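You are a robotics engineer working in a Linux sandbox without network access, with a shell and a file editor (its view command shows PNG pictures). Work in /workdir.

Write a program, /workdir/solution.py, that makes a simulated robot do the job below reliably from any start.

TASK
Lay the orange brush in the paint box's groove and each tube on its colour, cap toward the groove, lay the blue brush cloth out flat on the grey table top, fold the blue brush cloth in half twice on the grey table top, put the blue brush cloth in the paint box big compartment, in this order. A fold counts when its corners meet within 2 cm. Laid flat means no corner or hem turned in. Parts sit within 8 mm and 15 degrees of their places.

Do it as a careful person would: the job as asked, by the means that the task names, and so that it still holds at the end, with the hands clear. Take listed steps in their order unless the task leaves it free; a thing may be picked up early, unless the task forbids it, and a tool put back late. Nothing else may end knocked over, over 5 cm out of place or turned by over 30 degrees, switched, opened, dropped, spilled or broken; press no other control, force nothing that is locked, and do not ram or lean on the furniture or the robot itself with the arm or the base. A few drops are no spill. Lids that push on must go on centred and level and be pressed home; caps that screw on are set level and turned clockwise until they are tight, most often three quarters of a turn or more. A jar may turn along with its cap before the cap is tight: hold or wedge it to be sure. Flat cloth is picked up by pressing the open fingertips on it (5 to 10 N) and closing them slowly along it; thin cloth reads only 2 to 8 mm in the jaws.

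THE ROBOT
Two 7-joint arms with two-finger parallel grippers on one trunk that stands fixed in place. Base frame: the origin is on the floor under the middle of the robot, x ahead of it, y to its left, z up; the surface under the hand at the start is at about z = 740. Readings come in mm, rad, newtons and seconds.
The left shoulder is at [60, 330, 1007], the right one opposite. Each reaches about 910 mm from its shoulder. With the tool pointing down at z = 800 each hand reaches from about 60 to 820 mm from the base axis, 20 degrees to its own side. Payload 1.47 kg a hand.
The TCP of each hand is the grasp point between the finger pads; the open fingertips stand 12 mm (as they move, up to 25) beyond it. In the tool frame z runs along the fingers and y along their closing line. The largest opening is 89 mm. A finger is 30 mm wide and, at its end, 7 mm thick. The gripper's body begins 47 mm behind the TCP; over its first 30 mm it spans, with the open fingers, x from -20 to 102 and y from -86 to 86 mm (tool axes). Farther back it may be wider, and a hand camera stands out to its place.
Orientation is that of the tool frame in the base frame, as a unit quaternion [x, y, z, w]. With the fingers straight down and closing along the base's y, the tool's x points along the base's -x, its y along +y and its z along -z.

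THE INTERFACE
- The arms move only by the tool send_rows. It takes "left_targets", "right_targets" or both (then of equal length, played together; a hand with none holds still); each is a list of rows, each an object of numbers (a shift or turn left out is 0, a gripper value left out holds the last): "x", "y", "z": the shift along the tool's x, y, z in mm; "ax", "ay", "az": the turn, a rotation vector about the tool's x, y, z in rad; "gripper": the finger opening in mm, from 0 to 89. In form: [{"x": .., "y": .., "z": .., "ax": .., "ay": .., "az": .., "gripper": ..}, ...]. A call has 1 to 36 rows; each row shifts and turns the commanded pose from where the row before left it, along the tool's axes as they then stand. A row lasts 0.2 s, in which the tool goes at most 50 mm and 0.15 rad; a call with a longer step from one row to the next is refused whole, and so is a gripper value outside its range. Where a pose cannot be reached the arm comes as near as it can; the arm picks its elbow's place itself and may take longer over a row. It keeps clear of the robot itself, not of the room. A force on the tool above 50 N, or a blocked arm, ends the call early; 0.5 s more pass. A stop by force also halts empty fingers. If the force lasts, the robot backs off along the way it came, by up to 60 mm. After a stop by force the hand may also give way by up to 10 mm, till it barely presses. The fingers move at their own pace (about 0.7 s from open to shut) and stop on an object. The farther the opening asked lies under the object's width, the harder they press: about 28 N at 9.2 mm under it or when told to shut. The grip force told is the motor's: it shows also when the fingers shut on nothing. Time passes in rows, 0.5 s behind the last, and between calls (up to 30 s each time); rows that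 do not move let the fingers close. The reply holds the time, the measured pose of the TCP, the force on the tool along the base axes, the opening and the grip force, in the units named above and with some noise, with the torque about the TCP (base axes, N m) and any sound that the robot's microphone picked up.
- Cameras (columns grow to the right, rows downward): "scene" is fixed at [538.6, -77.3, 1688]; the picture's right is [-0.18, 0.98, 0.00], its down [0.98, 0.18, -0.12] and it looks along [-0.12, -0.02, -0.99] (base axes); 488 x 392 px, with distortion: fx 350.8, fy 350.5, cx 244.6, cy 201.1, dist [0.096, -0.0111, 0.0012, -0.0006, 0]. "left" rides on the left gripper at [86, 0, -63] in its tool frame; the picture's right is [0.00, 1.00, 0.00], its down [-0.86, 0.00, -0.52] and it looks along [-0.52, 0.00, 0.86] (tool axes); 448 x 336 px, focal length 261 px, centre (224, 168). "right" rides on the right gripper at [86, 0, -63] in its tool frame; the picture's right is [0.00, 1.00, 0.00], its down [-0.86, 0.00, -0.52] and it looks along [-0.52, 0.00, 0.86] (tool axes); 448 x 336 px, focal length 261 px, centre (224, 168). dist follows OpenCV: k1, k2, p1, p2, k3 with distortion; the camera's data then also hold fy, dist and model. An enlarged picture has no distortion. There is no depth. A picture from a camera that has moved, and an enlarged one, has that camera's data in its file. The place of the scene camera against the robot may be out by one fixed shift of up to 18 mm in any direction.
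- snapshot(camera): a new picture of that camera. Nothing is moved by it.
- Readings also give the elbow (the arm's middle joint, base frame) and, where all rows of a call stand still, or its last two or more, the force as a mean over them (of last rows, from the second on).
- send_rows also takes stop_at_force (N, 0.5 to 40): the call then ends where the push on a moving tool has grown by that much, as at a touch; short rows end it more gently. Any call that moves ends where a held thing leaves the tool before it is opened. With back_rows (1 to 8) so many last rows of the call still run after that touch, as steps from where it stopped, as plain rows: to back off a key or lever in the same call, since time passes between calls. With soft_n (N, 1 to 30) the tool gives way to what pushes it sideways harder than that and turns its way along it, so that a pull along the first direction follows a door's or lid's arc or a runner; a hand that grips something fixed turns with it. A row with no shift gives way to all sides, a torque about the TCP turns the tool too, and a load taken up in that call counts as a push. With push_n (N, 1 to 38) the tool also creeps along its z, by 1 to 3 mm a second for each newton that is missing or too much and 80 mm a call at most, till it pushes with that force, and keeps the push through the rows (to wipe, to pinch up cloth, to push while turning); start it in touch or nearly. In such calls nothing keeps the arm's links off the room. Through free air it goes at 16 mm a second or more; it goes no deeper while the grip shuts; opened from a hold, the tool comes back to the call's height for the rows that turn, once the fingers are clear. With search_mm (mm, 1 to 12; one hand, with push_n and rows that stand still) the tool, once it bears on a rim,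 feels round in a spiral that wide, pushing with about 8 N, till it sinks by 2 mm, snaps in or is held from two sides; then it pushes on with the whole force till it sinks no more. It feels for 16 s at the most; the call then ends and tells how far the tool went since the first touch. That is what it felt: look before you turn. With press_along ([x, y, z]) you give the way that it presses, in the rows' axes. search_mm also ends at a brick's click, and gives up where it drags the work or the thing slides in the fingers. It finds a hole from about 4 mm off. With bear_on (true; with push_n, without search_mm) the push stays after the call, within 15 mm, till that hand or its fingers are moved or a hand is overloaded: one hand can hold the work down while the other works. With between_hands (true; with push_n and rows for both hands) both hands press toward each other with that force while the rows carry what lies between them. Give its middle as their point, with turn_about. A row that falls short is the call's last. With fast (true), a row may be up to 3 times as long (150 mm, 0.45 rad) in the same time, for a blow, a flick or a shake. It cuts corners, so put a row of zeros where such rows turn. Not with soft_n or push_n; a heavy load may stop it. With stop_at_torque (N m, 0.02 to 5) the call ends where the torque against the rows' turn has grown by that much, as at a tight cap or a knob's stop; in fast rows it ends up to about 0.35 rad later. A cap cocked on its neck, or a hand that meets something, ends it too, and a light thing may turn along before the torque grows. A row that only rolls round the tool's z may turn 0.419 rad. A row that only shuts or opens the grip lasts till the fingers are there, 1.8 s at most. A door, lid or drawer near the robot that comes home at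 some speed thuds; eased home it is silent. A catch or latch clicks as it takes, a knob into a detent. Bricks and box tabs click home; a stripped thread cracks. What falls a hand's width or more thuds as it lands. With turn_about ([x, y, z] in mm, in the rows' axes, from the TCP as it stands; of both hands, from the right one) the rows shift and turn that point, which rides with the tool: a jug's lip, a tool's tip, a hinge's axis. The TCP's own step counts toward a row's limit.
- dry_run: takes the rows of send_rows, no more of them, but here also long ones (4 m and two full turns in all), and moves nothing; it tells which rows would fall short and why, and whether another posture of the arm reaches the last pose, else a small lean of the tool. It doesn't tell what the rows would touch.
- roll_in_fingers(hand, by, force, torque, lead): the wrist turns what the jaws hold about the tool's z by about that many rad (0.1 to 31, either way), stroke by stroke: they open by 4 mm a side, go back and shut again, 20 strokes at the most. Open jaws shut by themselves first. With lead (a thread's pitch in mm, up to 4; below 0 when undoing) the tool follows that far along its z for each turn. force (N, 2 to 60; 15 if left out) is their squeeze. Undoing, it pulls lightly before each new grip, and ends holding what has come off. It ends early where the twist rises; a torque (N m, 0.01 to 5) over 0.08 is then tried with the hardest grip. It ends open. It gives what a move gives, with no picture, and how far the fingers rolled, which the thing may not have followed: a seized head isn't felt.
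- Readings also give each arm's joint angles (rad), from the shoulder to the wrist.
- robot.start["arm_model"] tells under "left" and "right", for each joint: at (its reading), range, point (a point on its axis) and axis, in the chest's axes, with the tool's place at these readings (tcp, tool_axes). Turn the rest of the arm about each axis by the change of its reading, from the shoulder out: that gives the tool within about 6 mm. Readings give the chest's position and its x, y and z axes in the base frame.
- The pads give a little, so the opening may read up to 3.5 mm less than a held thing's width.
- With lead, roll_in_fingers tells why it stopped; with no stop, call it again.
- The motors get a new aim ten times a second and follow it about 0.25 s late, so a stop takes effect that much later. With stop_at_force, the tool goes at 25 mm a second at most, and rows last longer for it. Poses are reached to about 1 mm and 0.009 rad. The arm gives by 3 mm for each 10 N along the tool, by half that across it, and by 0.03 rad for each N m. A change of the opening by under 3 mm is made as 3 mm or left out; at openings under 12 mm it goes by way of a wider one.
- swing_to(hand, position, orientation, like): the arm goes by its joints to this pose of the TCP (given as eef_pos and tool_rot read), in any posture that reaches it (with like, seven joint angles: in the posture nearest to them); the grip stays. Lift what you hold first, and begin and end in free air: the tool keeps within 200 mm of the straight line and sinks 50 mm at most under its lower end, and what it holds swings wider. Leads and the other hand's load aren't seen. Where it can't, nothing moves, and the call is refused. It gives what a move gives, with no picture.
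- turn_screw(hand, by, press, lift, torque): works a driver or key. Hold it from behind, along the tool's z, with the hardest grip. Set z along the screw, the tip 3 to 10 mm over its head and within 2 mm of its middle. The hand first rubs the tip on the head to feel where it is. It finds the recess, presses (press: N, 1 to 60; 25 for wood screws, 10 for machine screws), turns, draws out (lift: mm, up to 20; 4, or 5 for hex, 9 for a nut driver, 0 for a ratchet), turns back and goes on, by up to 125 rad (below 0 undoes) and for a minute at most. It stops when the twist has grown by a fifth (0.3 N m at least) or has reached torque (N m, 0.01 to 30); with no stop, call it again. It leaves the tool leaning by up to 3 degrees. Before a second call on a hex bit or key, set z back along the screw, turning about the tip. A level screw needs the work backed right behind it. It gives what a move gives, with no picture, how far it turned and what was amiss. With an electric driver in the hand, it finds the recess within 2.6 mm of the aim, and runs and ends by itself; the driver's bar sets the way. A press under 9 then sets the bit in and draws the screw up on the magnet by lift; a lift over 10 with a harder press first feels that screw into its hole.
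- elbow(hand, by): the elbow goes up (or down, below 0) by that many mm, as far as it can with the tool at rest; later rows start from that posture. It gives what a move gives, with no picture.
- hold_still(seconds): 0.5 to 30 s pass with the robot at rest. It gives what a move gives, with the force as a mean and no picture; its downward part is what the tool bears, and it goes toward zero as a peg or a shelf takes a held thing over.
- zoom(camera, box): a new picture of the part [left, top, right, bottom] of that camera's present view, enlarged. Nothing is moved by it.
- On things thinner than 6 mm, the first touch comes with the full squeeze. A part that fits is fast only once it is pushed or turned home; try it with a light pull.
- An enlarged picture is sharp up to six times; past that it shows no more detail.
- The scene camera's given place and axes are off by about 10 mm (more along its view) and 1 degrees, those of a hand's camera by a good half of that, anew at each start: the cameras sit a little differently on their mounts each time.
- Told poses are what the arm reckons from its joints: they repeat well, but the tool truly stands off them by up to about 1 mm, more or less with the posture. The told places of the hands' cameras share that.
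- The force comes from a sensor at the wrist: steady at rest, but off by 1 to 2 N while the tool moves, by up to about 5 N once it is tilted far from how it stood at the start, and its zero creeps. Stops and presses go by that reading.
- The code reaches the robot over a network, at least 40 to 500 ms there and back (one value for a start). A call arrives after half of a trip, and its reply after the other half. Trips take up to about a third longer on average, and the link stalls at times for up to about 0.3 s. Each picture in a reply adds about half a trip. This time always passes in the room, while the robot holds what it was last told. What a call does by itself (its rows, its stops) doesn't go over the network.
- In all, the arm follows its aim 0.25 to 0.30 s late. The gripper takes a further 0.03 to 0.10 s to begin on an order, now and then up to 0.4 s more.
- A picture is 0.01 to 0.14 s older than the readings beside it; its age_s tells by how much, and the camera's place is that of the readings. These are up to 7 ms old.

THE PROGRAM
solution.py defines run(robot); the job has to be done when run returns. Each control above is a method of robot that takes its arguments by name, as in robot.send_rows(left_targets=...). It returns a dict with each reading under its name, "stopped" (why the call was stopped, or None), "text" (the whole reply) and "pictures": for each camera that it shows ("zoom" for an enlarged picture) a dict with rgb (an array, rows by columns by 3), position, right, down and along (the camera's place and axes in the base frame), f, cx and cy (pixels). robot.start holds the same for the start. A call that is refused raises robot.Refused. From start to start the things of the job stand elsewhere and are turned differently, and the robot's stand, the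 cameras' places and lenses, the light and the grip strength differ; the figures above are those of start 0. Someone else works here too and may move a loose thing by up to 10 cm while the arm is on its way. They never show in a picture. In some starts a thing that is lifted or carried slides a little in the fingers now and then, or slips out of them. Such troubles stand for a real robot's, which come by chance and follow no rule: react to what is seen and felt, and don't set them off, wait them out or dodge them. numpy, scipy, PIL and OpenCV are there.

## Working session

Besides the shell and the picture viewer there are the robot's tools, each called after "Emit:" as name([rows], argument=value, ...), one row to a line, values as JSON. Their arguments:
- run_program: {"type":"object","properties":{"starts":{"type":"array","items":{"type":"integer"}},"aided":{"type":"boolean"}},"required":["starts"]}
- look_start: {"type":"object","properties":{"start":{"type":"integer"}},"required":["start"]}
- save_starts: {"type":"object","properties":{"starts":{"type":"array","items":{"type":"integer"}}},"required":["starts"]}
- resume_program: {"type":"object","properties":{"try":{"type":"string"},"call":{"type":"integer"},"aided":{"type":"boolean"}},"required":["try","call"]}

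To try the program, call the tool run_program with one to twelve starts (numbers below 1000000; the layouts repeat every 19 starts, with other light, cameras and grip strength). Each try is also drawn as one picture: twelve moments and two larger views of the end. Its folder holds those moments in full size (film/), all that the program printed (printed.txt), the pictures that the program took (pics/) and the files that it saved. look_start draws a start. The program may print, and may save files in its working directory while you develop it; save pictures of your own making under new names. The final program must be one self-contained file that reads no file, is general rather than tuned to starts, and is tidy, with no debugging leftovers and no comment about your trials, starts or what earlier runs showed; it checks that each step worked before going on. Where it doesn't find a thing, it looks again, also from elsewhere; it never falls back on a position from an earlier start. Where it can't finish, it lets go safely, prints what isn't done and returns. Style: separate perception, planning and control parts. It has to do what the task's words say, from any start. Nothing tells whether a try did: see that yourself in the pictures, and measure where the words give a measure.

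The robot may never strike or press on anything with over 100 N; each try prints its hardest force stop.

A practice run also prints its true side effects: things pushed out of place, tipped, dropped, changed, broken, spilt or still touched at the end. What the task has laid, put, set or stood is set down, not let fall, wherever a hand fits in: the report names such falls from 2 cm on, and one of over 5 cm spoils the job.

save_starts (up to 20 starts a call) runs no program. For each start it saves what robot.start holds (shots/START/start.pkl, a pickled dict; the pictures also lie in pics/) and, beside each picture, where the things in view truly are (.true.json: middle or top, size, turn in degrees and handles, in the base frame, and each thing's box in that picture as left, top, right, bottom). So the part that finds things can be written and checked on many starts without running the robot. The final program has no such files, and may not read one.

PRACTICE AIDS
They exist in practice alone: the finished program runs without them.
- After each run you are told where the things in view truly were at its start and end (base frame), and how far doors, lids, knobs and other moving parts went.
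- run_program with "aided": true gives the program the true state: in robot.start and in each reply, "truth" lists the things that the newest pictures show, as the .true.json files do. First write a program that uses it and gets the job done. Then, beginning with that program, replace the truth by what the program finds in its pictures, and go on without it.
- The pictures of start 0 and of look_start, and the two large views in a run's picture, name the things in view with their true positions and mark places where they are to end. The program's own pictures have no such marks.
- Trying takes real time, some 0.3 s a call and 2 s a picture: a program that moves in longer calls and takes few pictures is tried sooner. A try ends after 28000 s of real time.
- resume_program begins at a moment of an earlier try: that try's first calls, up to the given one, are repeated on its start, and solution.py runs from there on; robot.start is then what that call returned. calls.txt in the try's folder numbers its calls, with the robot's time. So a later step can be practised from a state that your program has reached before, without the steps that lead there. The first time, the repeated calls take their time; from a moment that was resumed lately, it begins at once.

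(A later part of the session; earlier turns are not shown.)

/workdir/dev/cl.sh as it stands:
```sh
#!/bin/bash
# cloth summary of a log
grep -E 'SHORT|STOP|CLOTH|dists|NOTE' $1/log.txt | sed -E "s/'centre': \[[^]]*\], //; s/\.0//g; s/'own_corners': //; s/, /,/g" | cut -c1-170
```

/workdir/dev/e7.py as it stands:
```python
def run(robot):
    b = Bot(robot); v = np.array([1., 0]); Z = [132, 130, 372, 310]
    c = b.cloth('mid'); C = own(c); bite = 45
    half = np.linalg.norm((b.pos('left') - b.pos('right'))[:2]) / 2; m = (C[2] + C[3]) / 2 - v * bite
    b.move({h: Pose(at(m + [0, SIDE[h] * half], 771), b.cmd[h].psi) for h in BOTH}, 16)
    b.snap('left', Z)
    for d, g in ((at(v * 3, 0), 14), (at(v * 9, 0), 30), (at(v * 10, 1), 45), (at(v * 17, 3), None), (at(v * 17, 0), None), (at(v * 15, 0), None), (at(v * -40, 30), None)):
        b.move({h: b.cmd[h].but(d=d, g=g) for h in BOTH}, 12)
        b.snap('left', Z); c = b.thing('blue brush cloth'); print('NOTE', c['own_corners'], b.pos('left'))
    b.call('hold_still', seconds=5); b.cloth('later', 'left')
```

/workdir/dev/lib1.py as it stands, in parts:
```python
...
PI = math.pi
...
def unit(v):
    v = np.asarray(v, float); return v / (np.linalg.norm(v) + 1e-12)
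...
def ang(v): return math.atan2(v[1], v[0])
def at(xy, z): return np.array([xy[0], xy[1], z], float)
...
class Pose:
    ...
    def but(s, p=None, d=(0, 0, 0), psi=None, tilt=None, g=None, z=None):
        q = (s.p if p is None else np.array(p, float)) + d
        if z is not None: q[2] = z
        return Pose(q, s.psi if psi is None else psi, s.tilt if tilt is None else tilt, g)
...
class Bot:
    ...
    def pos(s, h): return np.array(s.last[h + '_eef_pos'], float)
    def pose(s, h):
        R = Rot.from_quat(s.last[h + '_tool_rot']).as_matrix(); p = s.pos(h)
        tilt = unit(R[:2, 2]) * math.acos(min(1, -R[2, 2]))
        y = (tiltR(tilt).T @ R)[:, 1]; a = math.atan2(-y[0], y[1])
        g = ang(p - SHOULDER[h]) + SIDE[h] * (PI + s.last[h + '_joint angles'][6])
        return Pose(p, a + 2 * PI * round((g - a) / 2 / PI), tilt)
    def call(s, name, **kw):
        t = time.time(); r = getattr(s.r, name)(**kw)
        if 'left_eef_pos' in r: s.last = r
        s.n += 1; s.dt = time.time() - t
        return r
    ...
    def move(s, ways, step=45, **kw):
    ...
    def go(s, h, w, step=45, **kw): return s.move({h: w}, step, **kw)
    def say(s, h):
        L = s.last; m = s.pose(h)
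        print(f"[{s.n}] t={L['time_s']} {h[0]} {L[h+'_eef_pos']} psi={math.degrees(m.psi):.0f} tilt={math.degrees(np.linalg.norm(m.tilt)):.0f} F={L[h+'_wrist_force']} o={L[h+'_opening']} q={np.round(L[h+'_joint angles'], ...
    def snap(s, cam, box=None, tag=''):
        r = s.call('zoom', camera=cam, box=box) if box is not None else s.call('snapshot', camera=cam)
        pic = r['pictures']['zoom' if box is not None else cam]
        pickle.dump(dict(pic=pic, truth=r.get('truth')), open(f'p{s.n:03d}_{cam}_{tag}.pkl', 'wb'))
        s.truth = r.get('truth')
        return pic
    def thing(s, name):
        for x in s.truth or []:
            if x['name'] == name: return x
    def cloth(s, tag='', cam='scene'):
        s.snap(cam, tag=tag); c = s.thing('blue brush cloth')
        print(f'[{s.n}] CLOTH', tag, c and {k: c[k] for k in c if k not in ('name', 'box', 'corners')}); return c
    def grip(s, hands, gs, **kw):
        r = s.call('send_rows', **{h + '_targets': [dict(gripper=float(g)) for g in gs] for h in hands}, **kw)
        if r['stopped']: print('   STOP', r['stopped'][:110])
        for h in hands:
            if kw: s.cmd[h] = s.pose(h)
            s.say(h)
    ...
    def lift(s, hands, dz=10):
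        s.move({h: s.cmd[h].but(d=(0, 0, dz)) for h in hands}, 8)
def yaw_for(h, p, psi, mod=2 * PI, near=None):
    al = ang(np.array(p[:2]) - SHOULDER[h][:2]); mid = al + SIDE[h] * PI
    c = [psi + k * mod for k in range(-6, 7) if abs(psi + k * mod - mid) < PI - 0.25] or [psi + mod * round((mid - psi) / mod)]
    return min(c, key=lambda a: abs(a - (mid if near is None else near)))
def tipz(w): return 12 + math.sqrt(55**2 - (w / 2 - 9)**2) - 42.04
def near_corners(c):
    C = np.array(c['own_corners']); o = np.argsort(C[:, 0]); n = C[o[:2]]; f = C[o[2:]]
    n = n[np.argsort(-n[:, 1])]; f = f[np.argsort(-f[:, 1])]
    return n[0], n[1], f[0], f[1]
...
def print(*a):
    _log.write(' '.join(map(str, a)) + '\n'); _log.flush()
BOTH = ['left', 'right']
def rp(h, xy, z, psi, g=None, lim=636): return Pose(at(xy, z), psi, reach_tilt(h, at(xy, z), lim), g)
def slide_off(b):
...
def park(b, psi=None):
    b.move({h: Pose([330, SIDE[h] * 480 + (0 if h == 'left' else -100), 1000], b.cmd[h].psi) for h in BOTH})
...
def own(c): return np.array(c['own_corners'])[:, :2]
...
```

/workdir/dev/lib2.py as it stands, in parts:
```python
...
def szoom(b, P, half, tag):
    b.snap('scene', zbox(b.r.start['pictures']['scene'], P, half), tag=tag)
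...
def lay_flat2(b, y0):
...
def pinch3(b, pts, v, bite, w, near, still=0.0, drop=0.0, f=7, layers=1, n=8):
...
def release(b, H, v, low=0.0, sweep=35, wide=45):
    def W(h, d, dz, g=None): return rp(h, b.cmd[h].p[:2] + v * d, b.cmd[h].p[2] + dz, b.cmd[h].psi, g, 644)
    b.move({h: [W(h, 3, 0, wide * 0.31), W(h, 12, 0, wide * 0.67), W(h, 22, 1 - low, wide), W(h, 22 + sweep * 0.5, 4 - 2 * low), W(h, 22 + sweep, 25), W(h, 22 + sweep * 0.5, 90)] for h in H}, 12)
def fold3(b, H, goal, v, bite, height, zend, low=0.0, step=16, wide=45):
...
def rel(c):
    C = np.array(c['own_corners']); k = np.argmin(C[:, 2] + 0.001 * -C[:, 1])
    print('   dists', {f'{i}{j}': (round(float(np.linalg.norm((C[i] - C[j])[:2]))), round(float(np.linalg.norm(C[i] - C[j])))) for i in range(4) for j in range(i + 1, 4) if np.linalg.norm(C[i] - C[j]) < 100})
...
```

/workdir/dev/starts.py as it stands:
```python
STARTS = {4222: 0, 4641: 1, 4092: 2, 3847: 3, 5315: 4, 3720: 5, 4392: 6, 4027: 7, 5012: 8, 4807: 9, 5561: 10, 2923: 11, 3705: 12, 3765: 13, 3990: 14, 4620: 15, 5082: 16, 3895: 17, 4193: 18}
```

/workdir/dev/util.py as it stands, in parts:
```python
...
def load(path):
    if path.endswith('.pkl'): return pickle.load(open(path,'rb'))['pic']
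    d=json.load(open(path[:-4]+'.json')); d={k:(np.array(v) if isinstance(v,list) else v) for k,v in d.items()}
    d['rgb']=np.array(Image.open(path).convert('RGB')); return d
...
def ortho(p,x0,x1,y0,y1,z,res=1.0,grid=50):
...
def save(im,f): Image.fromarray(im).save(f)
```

```bash
cd /workdir && for s in 0 3 10 15; do echo == $s; grep -B5 "NOTE openings" runs/013_start$s/log.txt | grep -E "^\[" | grep -v CLOTH | cut -c1-95 | tail -6; done; grep -B3 -A3 STOP runs/013_start0/log.txt | cut -c1-150 | head -20;  grep -B3 -A6 STOP runs/013_start12/log.txt | cut -c1-150; python3 - <<'E'
import sys,glob; sys.path.insert(0,'dev')
from util import *
rows=[]
for s in (0,10,15):
    fs=sorted(glob.glob(f'runs/013_start{s}/p*.pkl')); ims=[]
    for k in ('left_c1','right_c2','left_lifted','left_c3'):
        ims.append(cv2.resize(load([x for x in fs if k in x][0])['rgb'],(400,300),interpolation=cv2.INTER_AREA))
    rows.append(np.hstack(ims))
save(np.vstack(rows),'v/a.png')
E
```

```text
== 0
[161] t=287.0 r [541.2, -378.1, 766.9] psi=-180 tilt=0 F=[0.2, 1.1, 6.0] o=8.4 q=[2.1, -0.6, -2
[162] t=288.1 r [538.9, -378.3, 778.2] psi=-180 tilt=0 F=[0.0, 0.0, 0.0] o=8.4 q=[2.1, -0.6, -2
[176] t=310.9 l [530.5, -129.2, 857.4] psi=180 tilt=0 F=[-0.1, 0.3, -0.5] o=57.6 q=[0.9, 0.8, -
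[177] t=312.6 l [530.1, -128.9, 772.5] psi=180 tilt=0 F=[0.0, 0.4, -0.2] o=57.6 q=[0.8, 0.9, -0
[178] t=318.5 l [530.7, -132.2, 769.3] psi=180 tilt=1 F=[0.9, -1.3, 6.5] o=3.6 q=[0.8, 0.9, -0.
[179] t=319.9 l [529.9, -129.2, 777.3] psi=180 tilt=0 F=[0.3, 0.2, -0.3] o=3.6 q=[0.8, 0.9, -0.
== 3
[149] t=254.6 r [572.3, -197.9, 767.3] psi=-181 tilt=0 F=[0.0, -2.2, 6.2] o=7.2 q=[0.3, 0.5, -0
[150] t=255.8 r [570.3, -196.9, 776.9] psi=-181 tilt=0 F=[0.0, 0.1, -0.3] o=7.2 q=[0.3, 0.5, -0
[164] t=279.3 l [580.8, 43.5, 859.4] psi=179 tilt=0 F=[0.1, 0.0, -0.1] o=57.8 q=[1.0, 0.6, -0.6
[165] t=281.7 l [580.7, 41.1, 771.1] psi=179 tilt=4 F=[0.0, 0.0, 0.0] o=57.8 q=[0.9, 0.7, -0.5,
[166] t=285.7 l [581.7, 18.3, 768.1] psi=179 tilt=4 F=[0.1, 1.7, 6.3] o=5.3 q=[0.9, 0.8, -0.5, 
[167] t=287.5 l [580.6, 18.5, 779.3] psi=179 tilt=4 F=[0.4, 0.0, 0.6] o=4.6 q=[0.9, 0.7, -0.5, 
== 10
[155] t=247.7 r [542.4, -246.8, 767.1] psi=-180 tilt=0 F=[-1.1, -2.9, 7.9] o=7.0 q=[0.3, 0.4, -
[156] t=248.7 r [540.5, -245.7, 778.1] psi=-180 tilt=0 F=[-0.4, 0.2, 0.5] o=7.0 q=[0.2, 0.4, -0
[170] t=268.2 l [541.4, -7.0, 858.1] psi=180 tilt=0 F=[-0.2, -0.3, 0.6] o=69.9 q=[3.0, -0.8, -2
[171] t=269.9 l [542.6, -8.3, 769.3] psi=180 tilt=4 F=[-0.2, -0.4, 0.1] o=69.9 q=[3.0, -0.9, -2
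[172] t=273.8 l [544.4, -38.0, 767.9] psi=180 tilt=4 F=[-0.3, 1.7, 6.8] o=8.5 q=[3.1, -1.0, -2.
[173] t=274.9 l [543.0, -37.7, 778.6] psi=180 tilt=4 F=[0.1, -0.3, -0.2] o=8.5 q=[3.0, -1.0, -2
== 15
[149] t=234.4 r [563.4, -247.6, 767.0] psi=-179 tilt=1 F=[0.2, -2.5, 6.2] o=6.4 q=[0.3, 0.4, -0
[150] t=235.4 r [561.6, -245.6, 778.1] psi=-179 tilt=0 F=[0.4, -0.1, 0.1] o=6.4 q=[0.3, 0.4, -0
[164] t=254.6 l [560.6, -16.6, 859.3] psi=181 tilt=0 F=[-0.4, 0.3, -0.2] o=84.8 q=[3.0, -0.8, -
[165] t=256.1 l [561.2, -16.5, 763.5] psi=181 tilt=0 F=[-0.5, 0.4, 0.1] o=84.8 q=[3.0, -1.0, -2
[166] t=261.7 l [562.5, -20.0, 773.2] psi=182 tilt=1 F=[0.8, -1.0, 8.3] o=9.6 q=[3.0, -1.0, -2.
[167] t=262.8 l [560.6, -17.3, 782.2] psi=182 tilt=0 F=[-0.5, -0.4, 1.1] o=7.2 q=[3.0, -1.0, -2
[27] t=62.0 l [588.6, 81.3, 900.0] psi=270 tilt=0 F=[0.2, 0.3, 0.1] o=88.8 q=[0.3, 0.4, 0.1, 1.6, -0.1, 1.1, 2.0] dt=4
PART brush_over [('orange', [589.0, 81.0, 752.0], -90.0, 0), ('paint', [438.0, 80.0, 753.0], -90.0, 0)]
[29] t=64.8 l [585.9, 79.5, 787.7] psi=270 tilt=0 F=[0.0, 0.7, 0.1] o=19.6 q=[0.3, 0.6, 0.1, 1.7, -0.1, 0.8, 2.1] dt=2
   STOP stopped in row 4 (left hand): the force on the tool changed by as much as was asked; the commanded pose now li
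[30] t=66.5 l [586.2, 79.3, 782.6] psi=270 tilt=0 F=[0.0, 0.5, 0.2] o=19.6 q=[0.3, 0.6, 0.1, 1.8, -0.1, 0.8, 2.1] dt=2
[31] t=67.6 l [586.5, 81.2, 830.0] psi=270 tilt=0 F=[0.1, 0.4, -0.1] o=19.6 q=[0.3, 0.5, 0.1, 1.7, -0.1, 0.9, 2.1] dt=2
[33] t=69.2 l [588.4, 81.8, 899.1] psi=270 tilt=0 F=[0.1, 0.5, -0.5] o=88.8 q=[0.3, 0.4, 0.1, 1.7, -0.1, 1.0, 2.0] dt=1
PART brush_over [('orange', [589.0, 81.0, 752.0], -90.0, 0), ('paint', [438.0, 80.0, 753.0], -90.0, 0)]
[35] t=71.1 l [585.8, 81.1, 785.9] psi=270 tilt=0 F=[-0.3, 0.5, 0.0] o=19.6 q=[0.4, 0.6, 0.1, 1.8, -0.1, 0.8, 2.1] dt=2
   STOP stopped in row 4 (left hand): the force on the tool changed by as much as was asked; the commanded pose now li
[36] t=72.6 l [586.9, 80.9, 782.7] psi=270 tilt=0 F=[0.2, 0.5, 0.7] o=19.6 q=[0.4, 0.6, 0.1, 1.8, -0.1, 0.8, 2.1] dt=2
[37] t=73.8 l [584.8, 81.4, 830.0] psi=270 tilt=0 F=[0.0, 0.5, 0.3] o=19.6 q=[0.4, 0.5, 0.1, 1.7, -0.1, 0.9, 2.0] dt=2
[39] t=75.4 l [588.0, 81.0, 898.8] psi=270 tilt=0 F=[-0.1, 0.9, -0.7] o=88.4 q=[0.4, 0.4, 0.1, 1.6, -0.0, 1.1, 2.0] dt=1
[44] t=75.9 l [496.7, 230.2, 776.1] psi=90 tilt=0 F=[-0.1, 0.1, -0.5] o=38.7 q=[0.5, 0.3, -0.2, 2.3, 0.1, 0.6, -1.4] dt=2
[45] t=77.7 l [496.5, 230.3, 777.1] psi=90 tilt=0 F=[-0.3, -0.2, 0.0] o=30.1 q=[0.5, 0.3, -0.2, 2.3, 0.1, 0.5, -1.4] dt=3
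[46] t=78.9 l [496.3, 230.7, 809.4] psi=90 tilt=0 F=[-0.2, -0.1, -0.4] o=30.1 q=[0.5, 0.2, -0.3, 2.3, 0.1, 0.6, -1.4] dt=2
   STOP stopped in row 9 (left hand): the held thing left the tool; the commanded pose is now the measured one
[47] t=81.3 l [394.6, 129.4, 808.6] psi=152 tilt=0 F=[-0.1, -0.1, 0.2] o=17.6 q=[0.7, 0.0, -0.2, 2.5, -0.0, 0.6, 0.1] dt=4
[48] t=82.6 l [394.3, 129.3, 900.5] psi=152 tilt=0 F=[-0.1, 0.1, 0.2] o=38.4 q=[0.7, -0.2, -0.2, 2.4, -0.0, 0.9, 0.1] dt=2
[49] t=83.8 l [394.4, 129.6, 900.4] psi=152 tilt=0 F=[0.0, 0.1, 0.0] o=88.3 q=[0.7, -0.2, -0.2, 2.4, -0.0, 0.9, 0.1] dt=1
PART black_lost [('black', [395.0, 169.0, 766.0], -64.0, 5), ('paint', [438.0, 180.0, 753.0], -90.0, 0)]
[52] t=85.7 l [401.8, 154.2, 870.3] psi=116 tilt=0 F=[0.0, -0.1, 0.2] o=88.3 q=[0.7, -0.1, -0.3, 2.5, -0.1, 0.8, -0.6] dt=2
PART black_over [('black', [395.0, 169.0, 766.0], -64.0, 5), ('paint', [438.0, 180.0, 753.0], -90.0, 0)]
```

View /workdir/v/a.png

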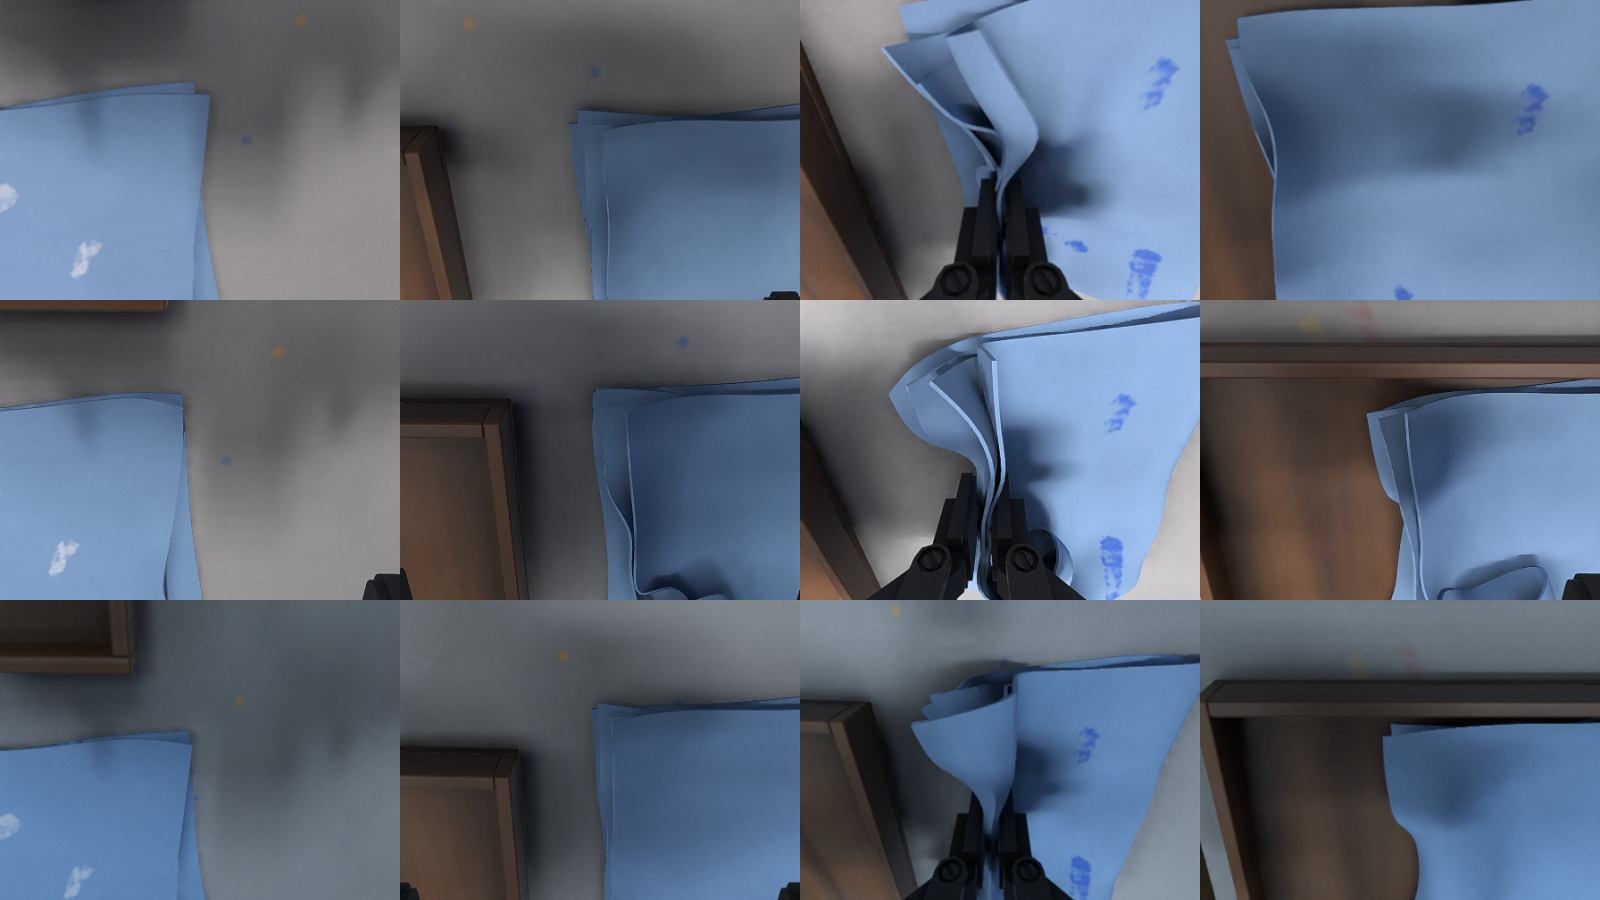

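```bash
cd /workdir && python3 - <<'E'
import sys,glob; sys.path.insert(0,'dev')
from util import *
ims=[]
for k,ss in (('scene_fold2',(0,3,4,7,9,10,12,15)),('scene_in',(0,10,15,9))):
  for s in ss:
    fs=sorted(glob.glob(f'runs/013_start{s}/p*{k}.pkl')); f=fs[-2]
    D=pickle.load(open(f,'rb')); c=[t for t in pickle.load(open(fs[-1],'rb'))['truth'] if t['name']=='blue brush cloth'][0]['centre']
    im=ortho(D['pic'],c[0]-130,c[0]+130,c[1]-130,c[1]+130,745,0.8,0); cv2.putText(im,str(s),(3,12),0,0.4,(255,255,0)); ims.append(im)
save(np.vstack([np.hstack(ims[i:i+4]) for i in range(0,12,4)]),'v/a.png')
E
```

```text
(no output)
```

View /workdir/v/a.png

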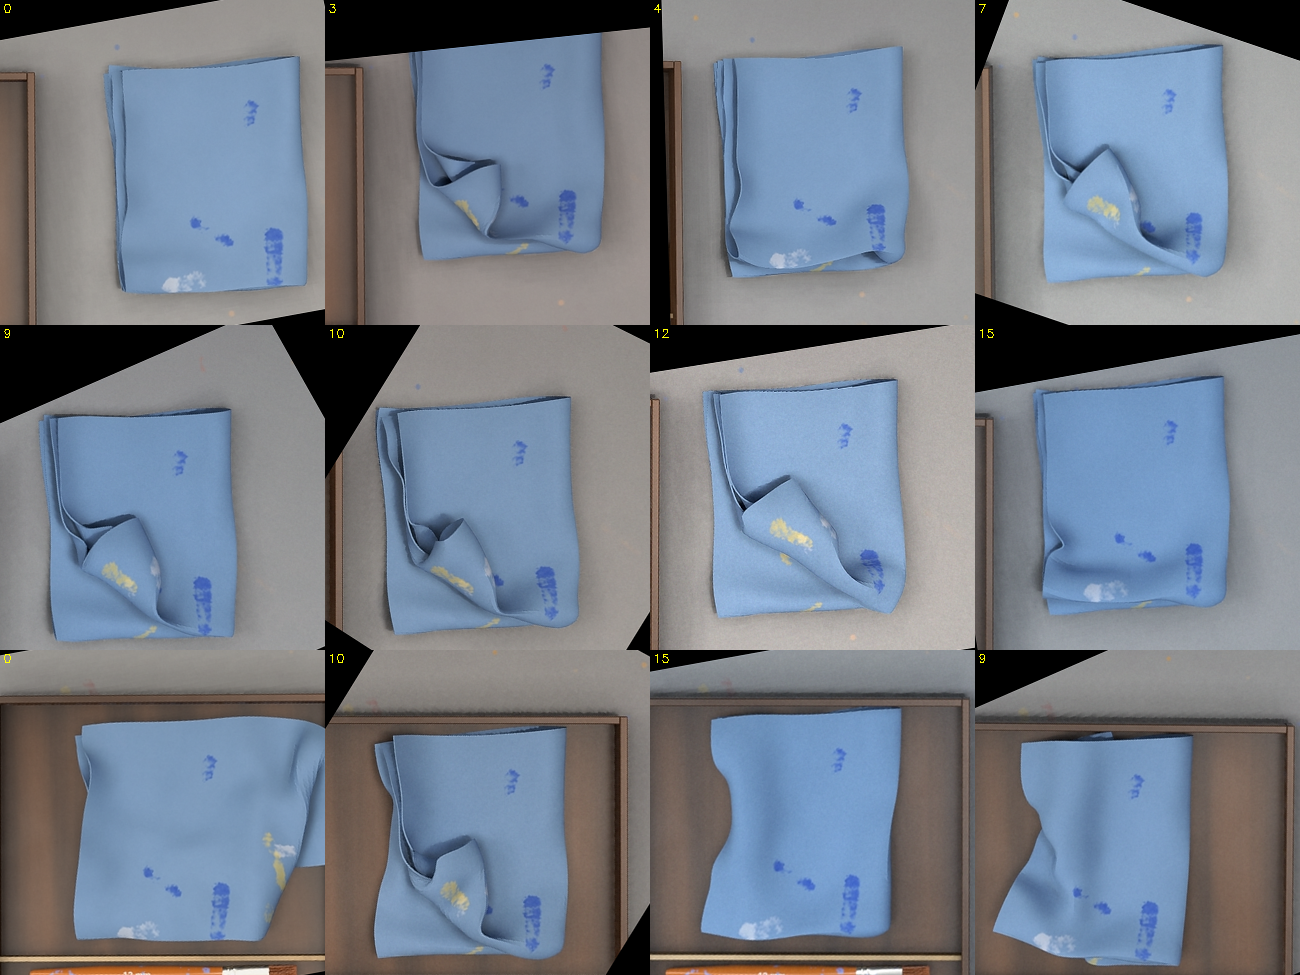

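```bash
cd /workdir && cat > dev/lib3.py <<'E'
def tipP(h, xy, ztip, psi, w, extra=np.zeros(2), g=None):
    """pose whose lowest fingertip edge is at ztip and whose tips' middle is over xy"""
    P = rp(h, xy, ztip + 24, psi, g, 644); P.tilt = P.tilt + extra; R = P.R; L = tipz(w)
    P.p = at(xy, ztip + abs(R[2, 1]) * (w / 2 + 7) + abs(R[2, 0]) * 15) - R[:, 2] * L
    return P
def pinch4(b, h, e, v, bite, w, near, still=0.0, drop=0.0, f=7, top=8, n=8, wmin=24, gend=0):
    c0 = e[:2] + v * (bite - w / 2); psi = yaw_for(h, c0, ang(v) - PI / 2, PI, near=near)
    def P(g, z=0):
        ge = max(g, 6); return tipP(h, c0 + v * (w - ge) / 2 * still, 740 + max(0, top - drop) + z, psi, w, v * math.asin(drop / (max(g, wmin) + 7)), g)
    b.go(h, P(w, 3).but(z=860, g=w)); b.go(h, P(w, 3), 25)
    b.grip([h], [w] * 5, push_n=f); L = b.last
    print('NOTE touch z', round(L[h + '_eef_pos'][2] - P(w).p[2], 1), 'F', L[h + '_wrist_force'], 'lever', round(float(1000 * np.dot(np.cross([0, 0, 1], at(v, 0)), L[h + '_ft_torque']) / -L[h + '_wrist_force'][2]), 1))
    ps = [P(g) for g in [w] + list(np.linspace(w, gend, n + 1)[1:]) + [gend, gend]]
    for p in ps: p.p[2] = ps[0].p[2]
    r = b.call('send_rows', **{h + '_targets': b.rows(P(w), ps)}, push_n=f)
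    if r['stopped']: print('   STOP', r['stopped'][:110])
    b.cmd[h] = b.pose(h); b.say(h); b.lift([h], 15)
    print('NOTE openings', b.last[h + '_opening'])
    return b.last[h + '_opening'] > 0.5
def fold4(b, h, goal, v, short, height, zend, lean, over=0, step=16):
    S = b.cmd[h].p[:2].copy(); psi = b.cmd[h].psi
    def way(E, ths):
        out = []
        for th in ths:
            u = (1 - math.cos(math.radians(th))) / 2
            out.append(tipP(h, S + (E - v * short - S) * u + v * over * (1 if th == 155 else 0), zend - 24.3 + height * math.sin(math.radians(th)), psi, 6, -v * lean * u))
        return out
    b.go(h, way(goal(b.cloth('held')), (25, 50, 70, 90)), step); b.snap('left', tag='side')
    b.go(h, way(goal(b.cloth('top')), (110, 130)), step); b.snap(h, tag='mid'); b.snap('left', tag='side')
    b.go(h, way(goal(b.cloth('mid')), (155, 180)), step); b.snap(h, tag='end'); b.snap('left', tag='side')
    c = b.cmd[h]; tip = c.p + c.R[:, 2] * 24.3; z = zend - 24.3
    b.go(h, [tipP(h, tip[:2] + v * d, z + dz, psi, g, -v * lean * k, g) for d, dz, g, k in ((3, 0, 14, 1), (12, 1, 30, 0.8), (22, 2, 45, 0.6), (40, 4, 45, 0.4), (57, 28, 45, 0.2), (40, 90, 45, 0))], 12)
def to_fold1(b, y0):
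    slide_off(b); c = lay_flat2(b, y0)
    C = own(c); iNL, iNR, iFL, iFR = [int(np.argmin(np.linalg.norm(C - p[:2], axis=1))) for p in near_corners(c)]
    u = unit(C[iNR] - C[iNL]); v = unit(C[iFL] + C[iFR] - C[iNL] - C[iNR]); bite = 40
    def goal(c):
        C = own(c); u2 = unit(C[iFR] - C[iFL]); half = np.linalg.norm((b.pos('left') - b.pos('right'))[:2]) / 2; m = (C[iFL] + C[iFR]) / 2
        return {'left': m - u2 * half, 'right': m + u2 * half}
    pinch3(b, {'left': C[iNL] + 18 * u, 'right': C[iNR] - 18 * u}, v, bite, bite + 9, {'left': 1.5 * PI, 'right': -0.5 * PI}, 0)
    fold3(b, BOTH, goal, v, bite - 3, 110, 771, 1.0)
    c = b.cloth('fold1'); rel(c)
    return c, [iNL, iFL], [iNR, iFR]
E
cat > dev/e11.py <<'E'
#      off, H, still, lean, bite
VAR = {0: (88, 90, 0, 0, 44), 1: (98, 90, 0, 0, 44), 2: (88, 125, 0, 0, 44), 3: (98, 125, 0, 0, 44), 4: (88, 125, 1, 0, 44), 6: (98, 90, 1, 0, 44),
       7: (88, 125, 0, 0.6, 44), 9: (98, 110, 0, 0.6, 44), 10: (92, 110, 1, 0.6, 44), 11: (92, 110, 0, 0, 36), 12: (92, 110, 0, 0.6, 36), 13: (92, 110, 1, 0, 36)}
#      bite, w, still, drop
CAR = [(45, 60, 1, 8), (45, 60, 0, 8), (36, 50, 1, 9), (70, 85, 0, 0), (55, 70, 0.5, 7), (45, 60, 0, 10)]
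def run(robot):
    b = Bot(robot); st = STARTS[int(b.pos('left')[0] * 10)]; k = list(VAR).index(st)
    off, H, still, lean, bite = VAR[st]; print('NOTE', VAR[st])
    y0 = b.thing('paint box big compartment')['top'][1]
    c, iL, iR = to_fold1(b, y0); C = own(c)
    L, R = C[iL].mean(0), C[iR].mean(0); u = unit(L - R); v = np.array([u[1], -u[0]])
    b.move({'left': Pose([330, y0 - 230, 900], 2 * PI - 1.2, g=89), 'right': b.cmd['right'].but(z=900)})
    if not pinch4(b, 'right', R - v * off, u, bite, bite + 12, -PI, still, top=4): return
    fold4(b, 'right', lambda c: own(c)[iL].mean(0) - v * off, u, bite - 4, H, 774, lean)
    park(b); szoom(b, [530, y0 - 260, 741], 150, 'fold2'); c = b.cloth('fold2'); rel(c); h = 'left'
    for var in (CAR[k % 6], CAR[(k + 3 + k // 6) % 6]):
        print('NOTE', var); bite, w, still, drop = var; C = own(c); e = C[np.argmax(C[:, 1])] * [0, 1] + C.mean(0) * [1, 0] - v * 85
        pinch4(b, h, e, -u, bite, w, PI, still, drop); S = b.cmd[h].p[:2].copy()
        b.go(h, Pose(at(S, 822), PI), 14); b.cloth('lifted', h)
        b.go(h, Pose(at(e - u * (bite - 8), 780), PI), 14); release(b, [h], u, wide=50, sweep=10)
        park(b); szoom(b, [530, y0 - 260, 741], 150, 'back'); c = b.cloth('back'); rel(c)
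E
cat dev/lib1.py dev/lib2.py dev/lib3.py dev/starts.py dev/e11.py > solution.py
cat > dev/sum.sh <<'E'
#!/bin/bash
# usage: sum.sh runprefix  'drop-regex'
for d in $(ls -d runs/$1_start* | sort -t t -k3 -n); do echo "== $d"; dev/cl.sh $d | grep -vE "${2:-XXXX}" | sed -E "s/'top_z': //; s/'lies_open'://; s/'//g; s/ //g; s/CLOTH//; s/NOTE//" | cut -c1-120; done
E
chmod +x dev/sum.sh
```

```text
(no output)
```

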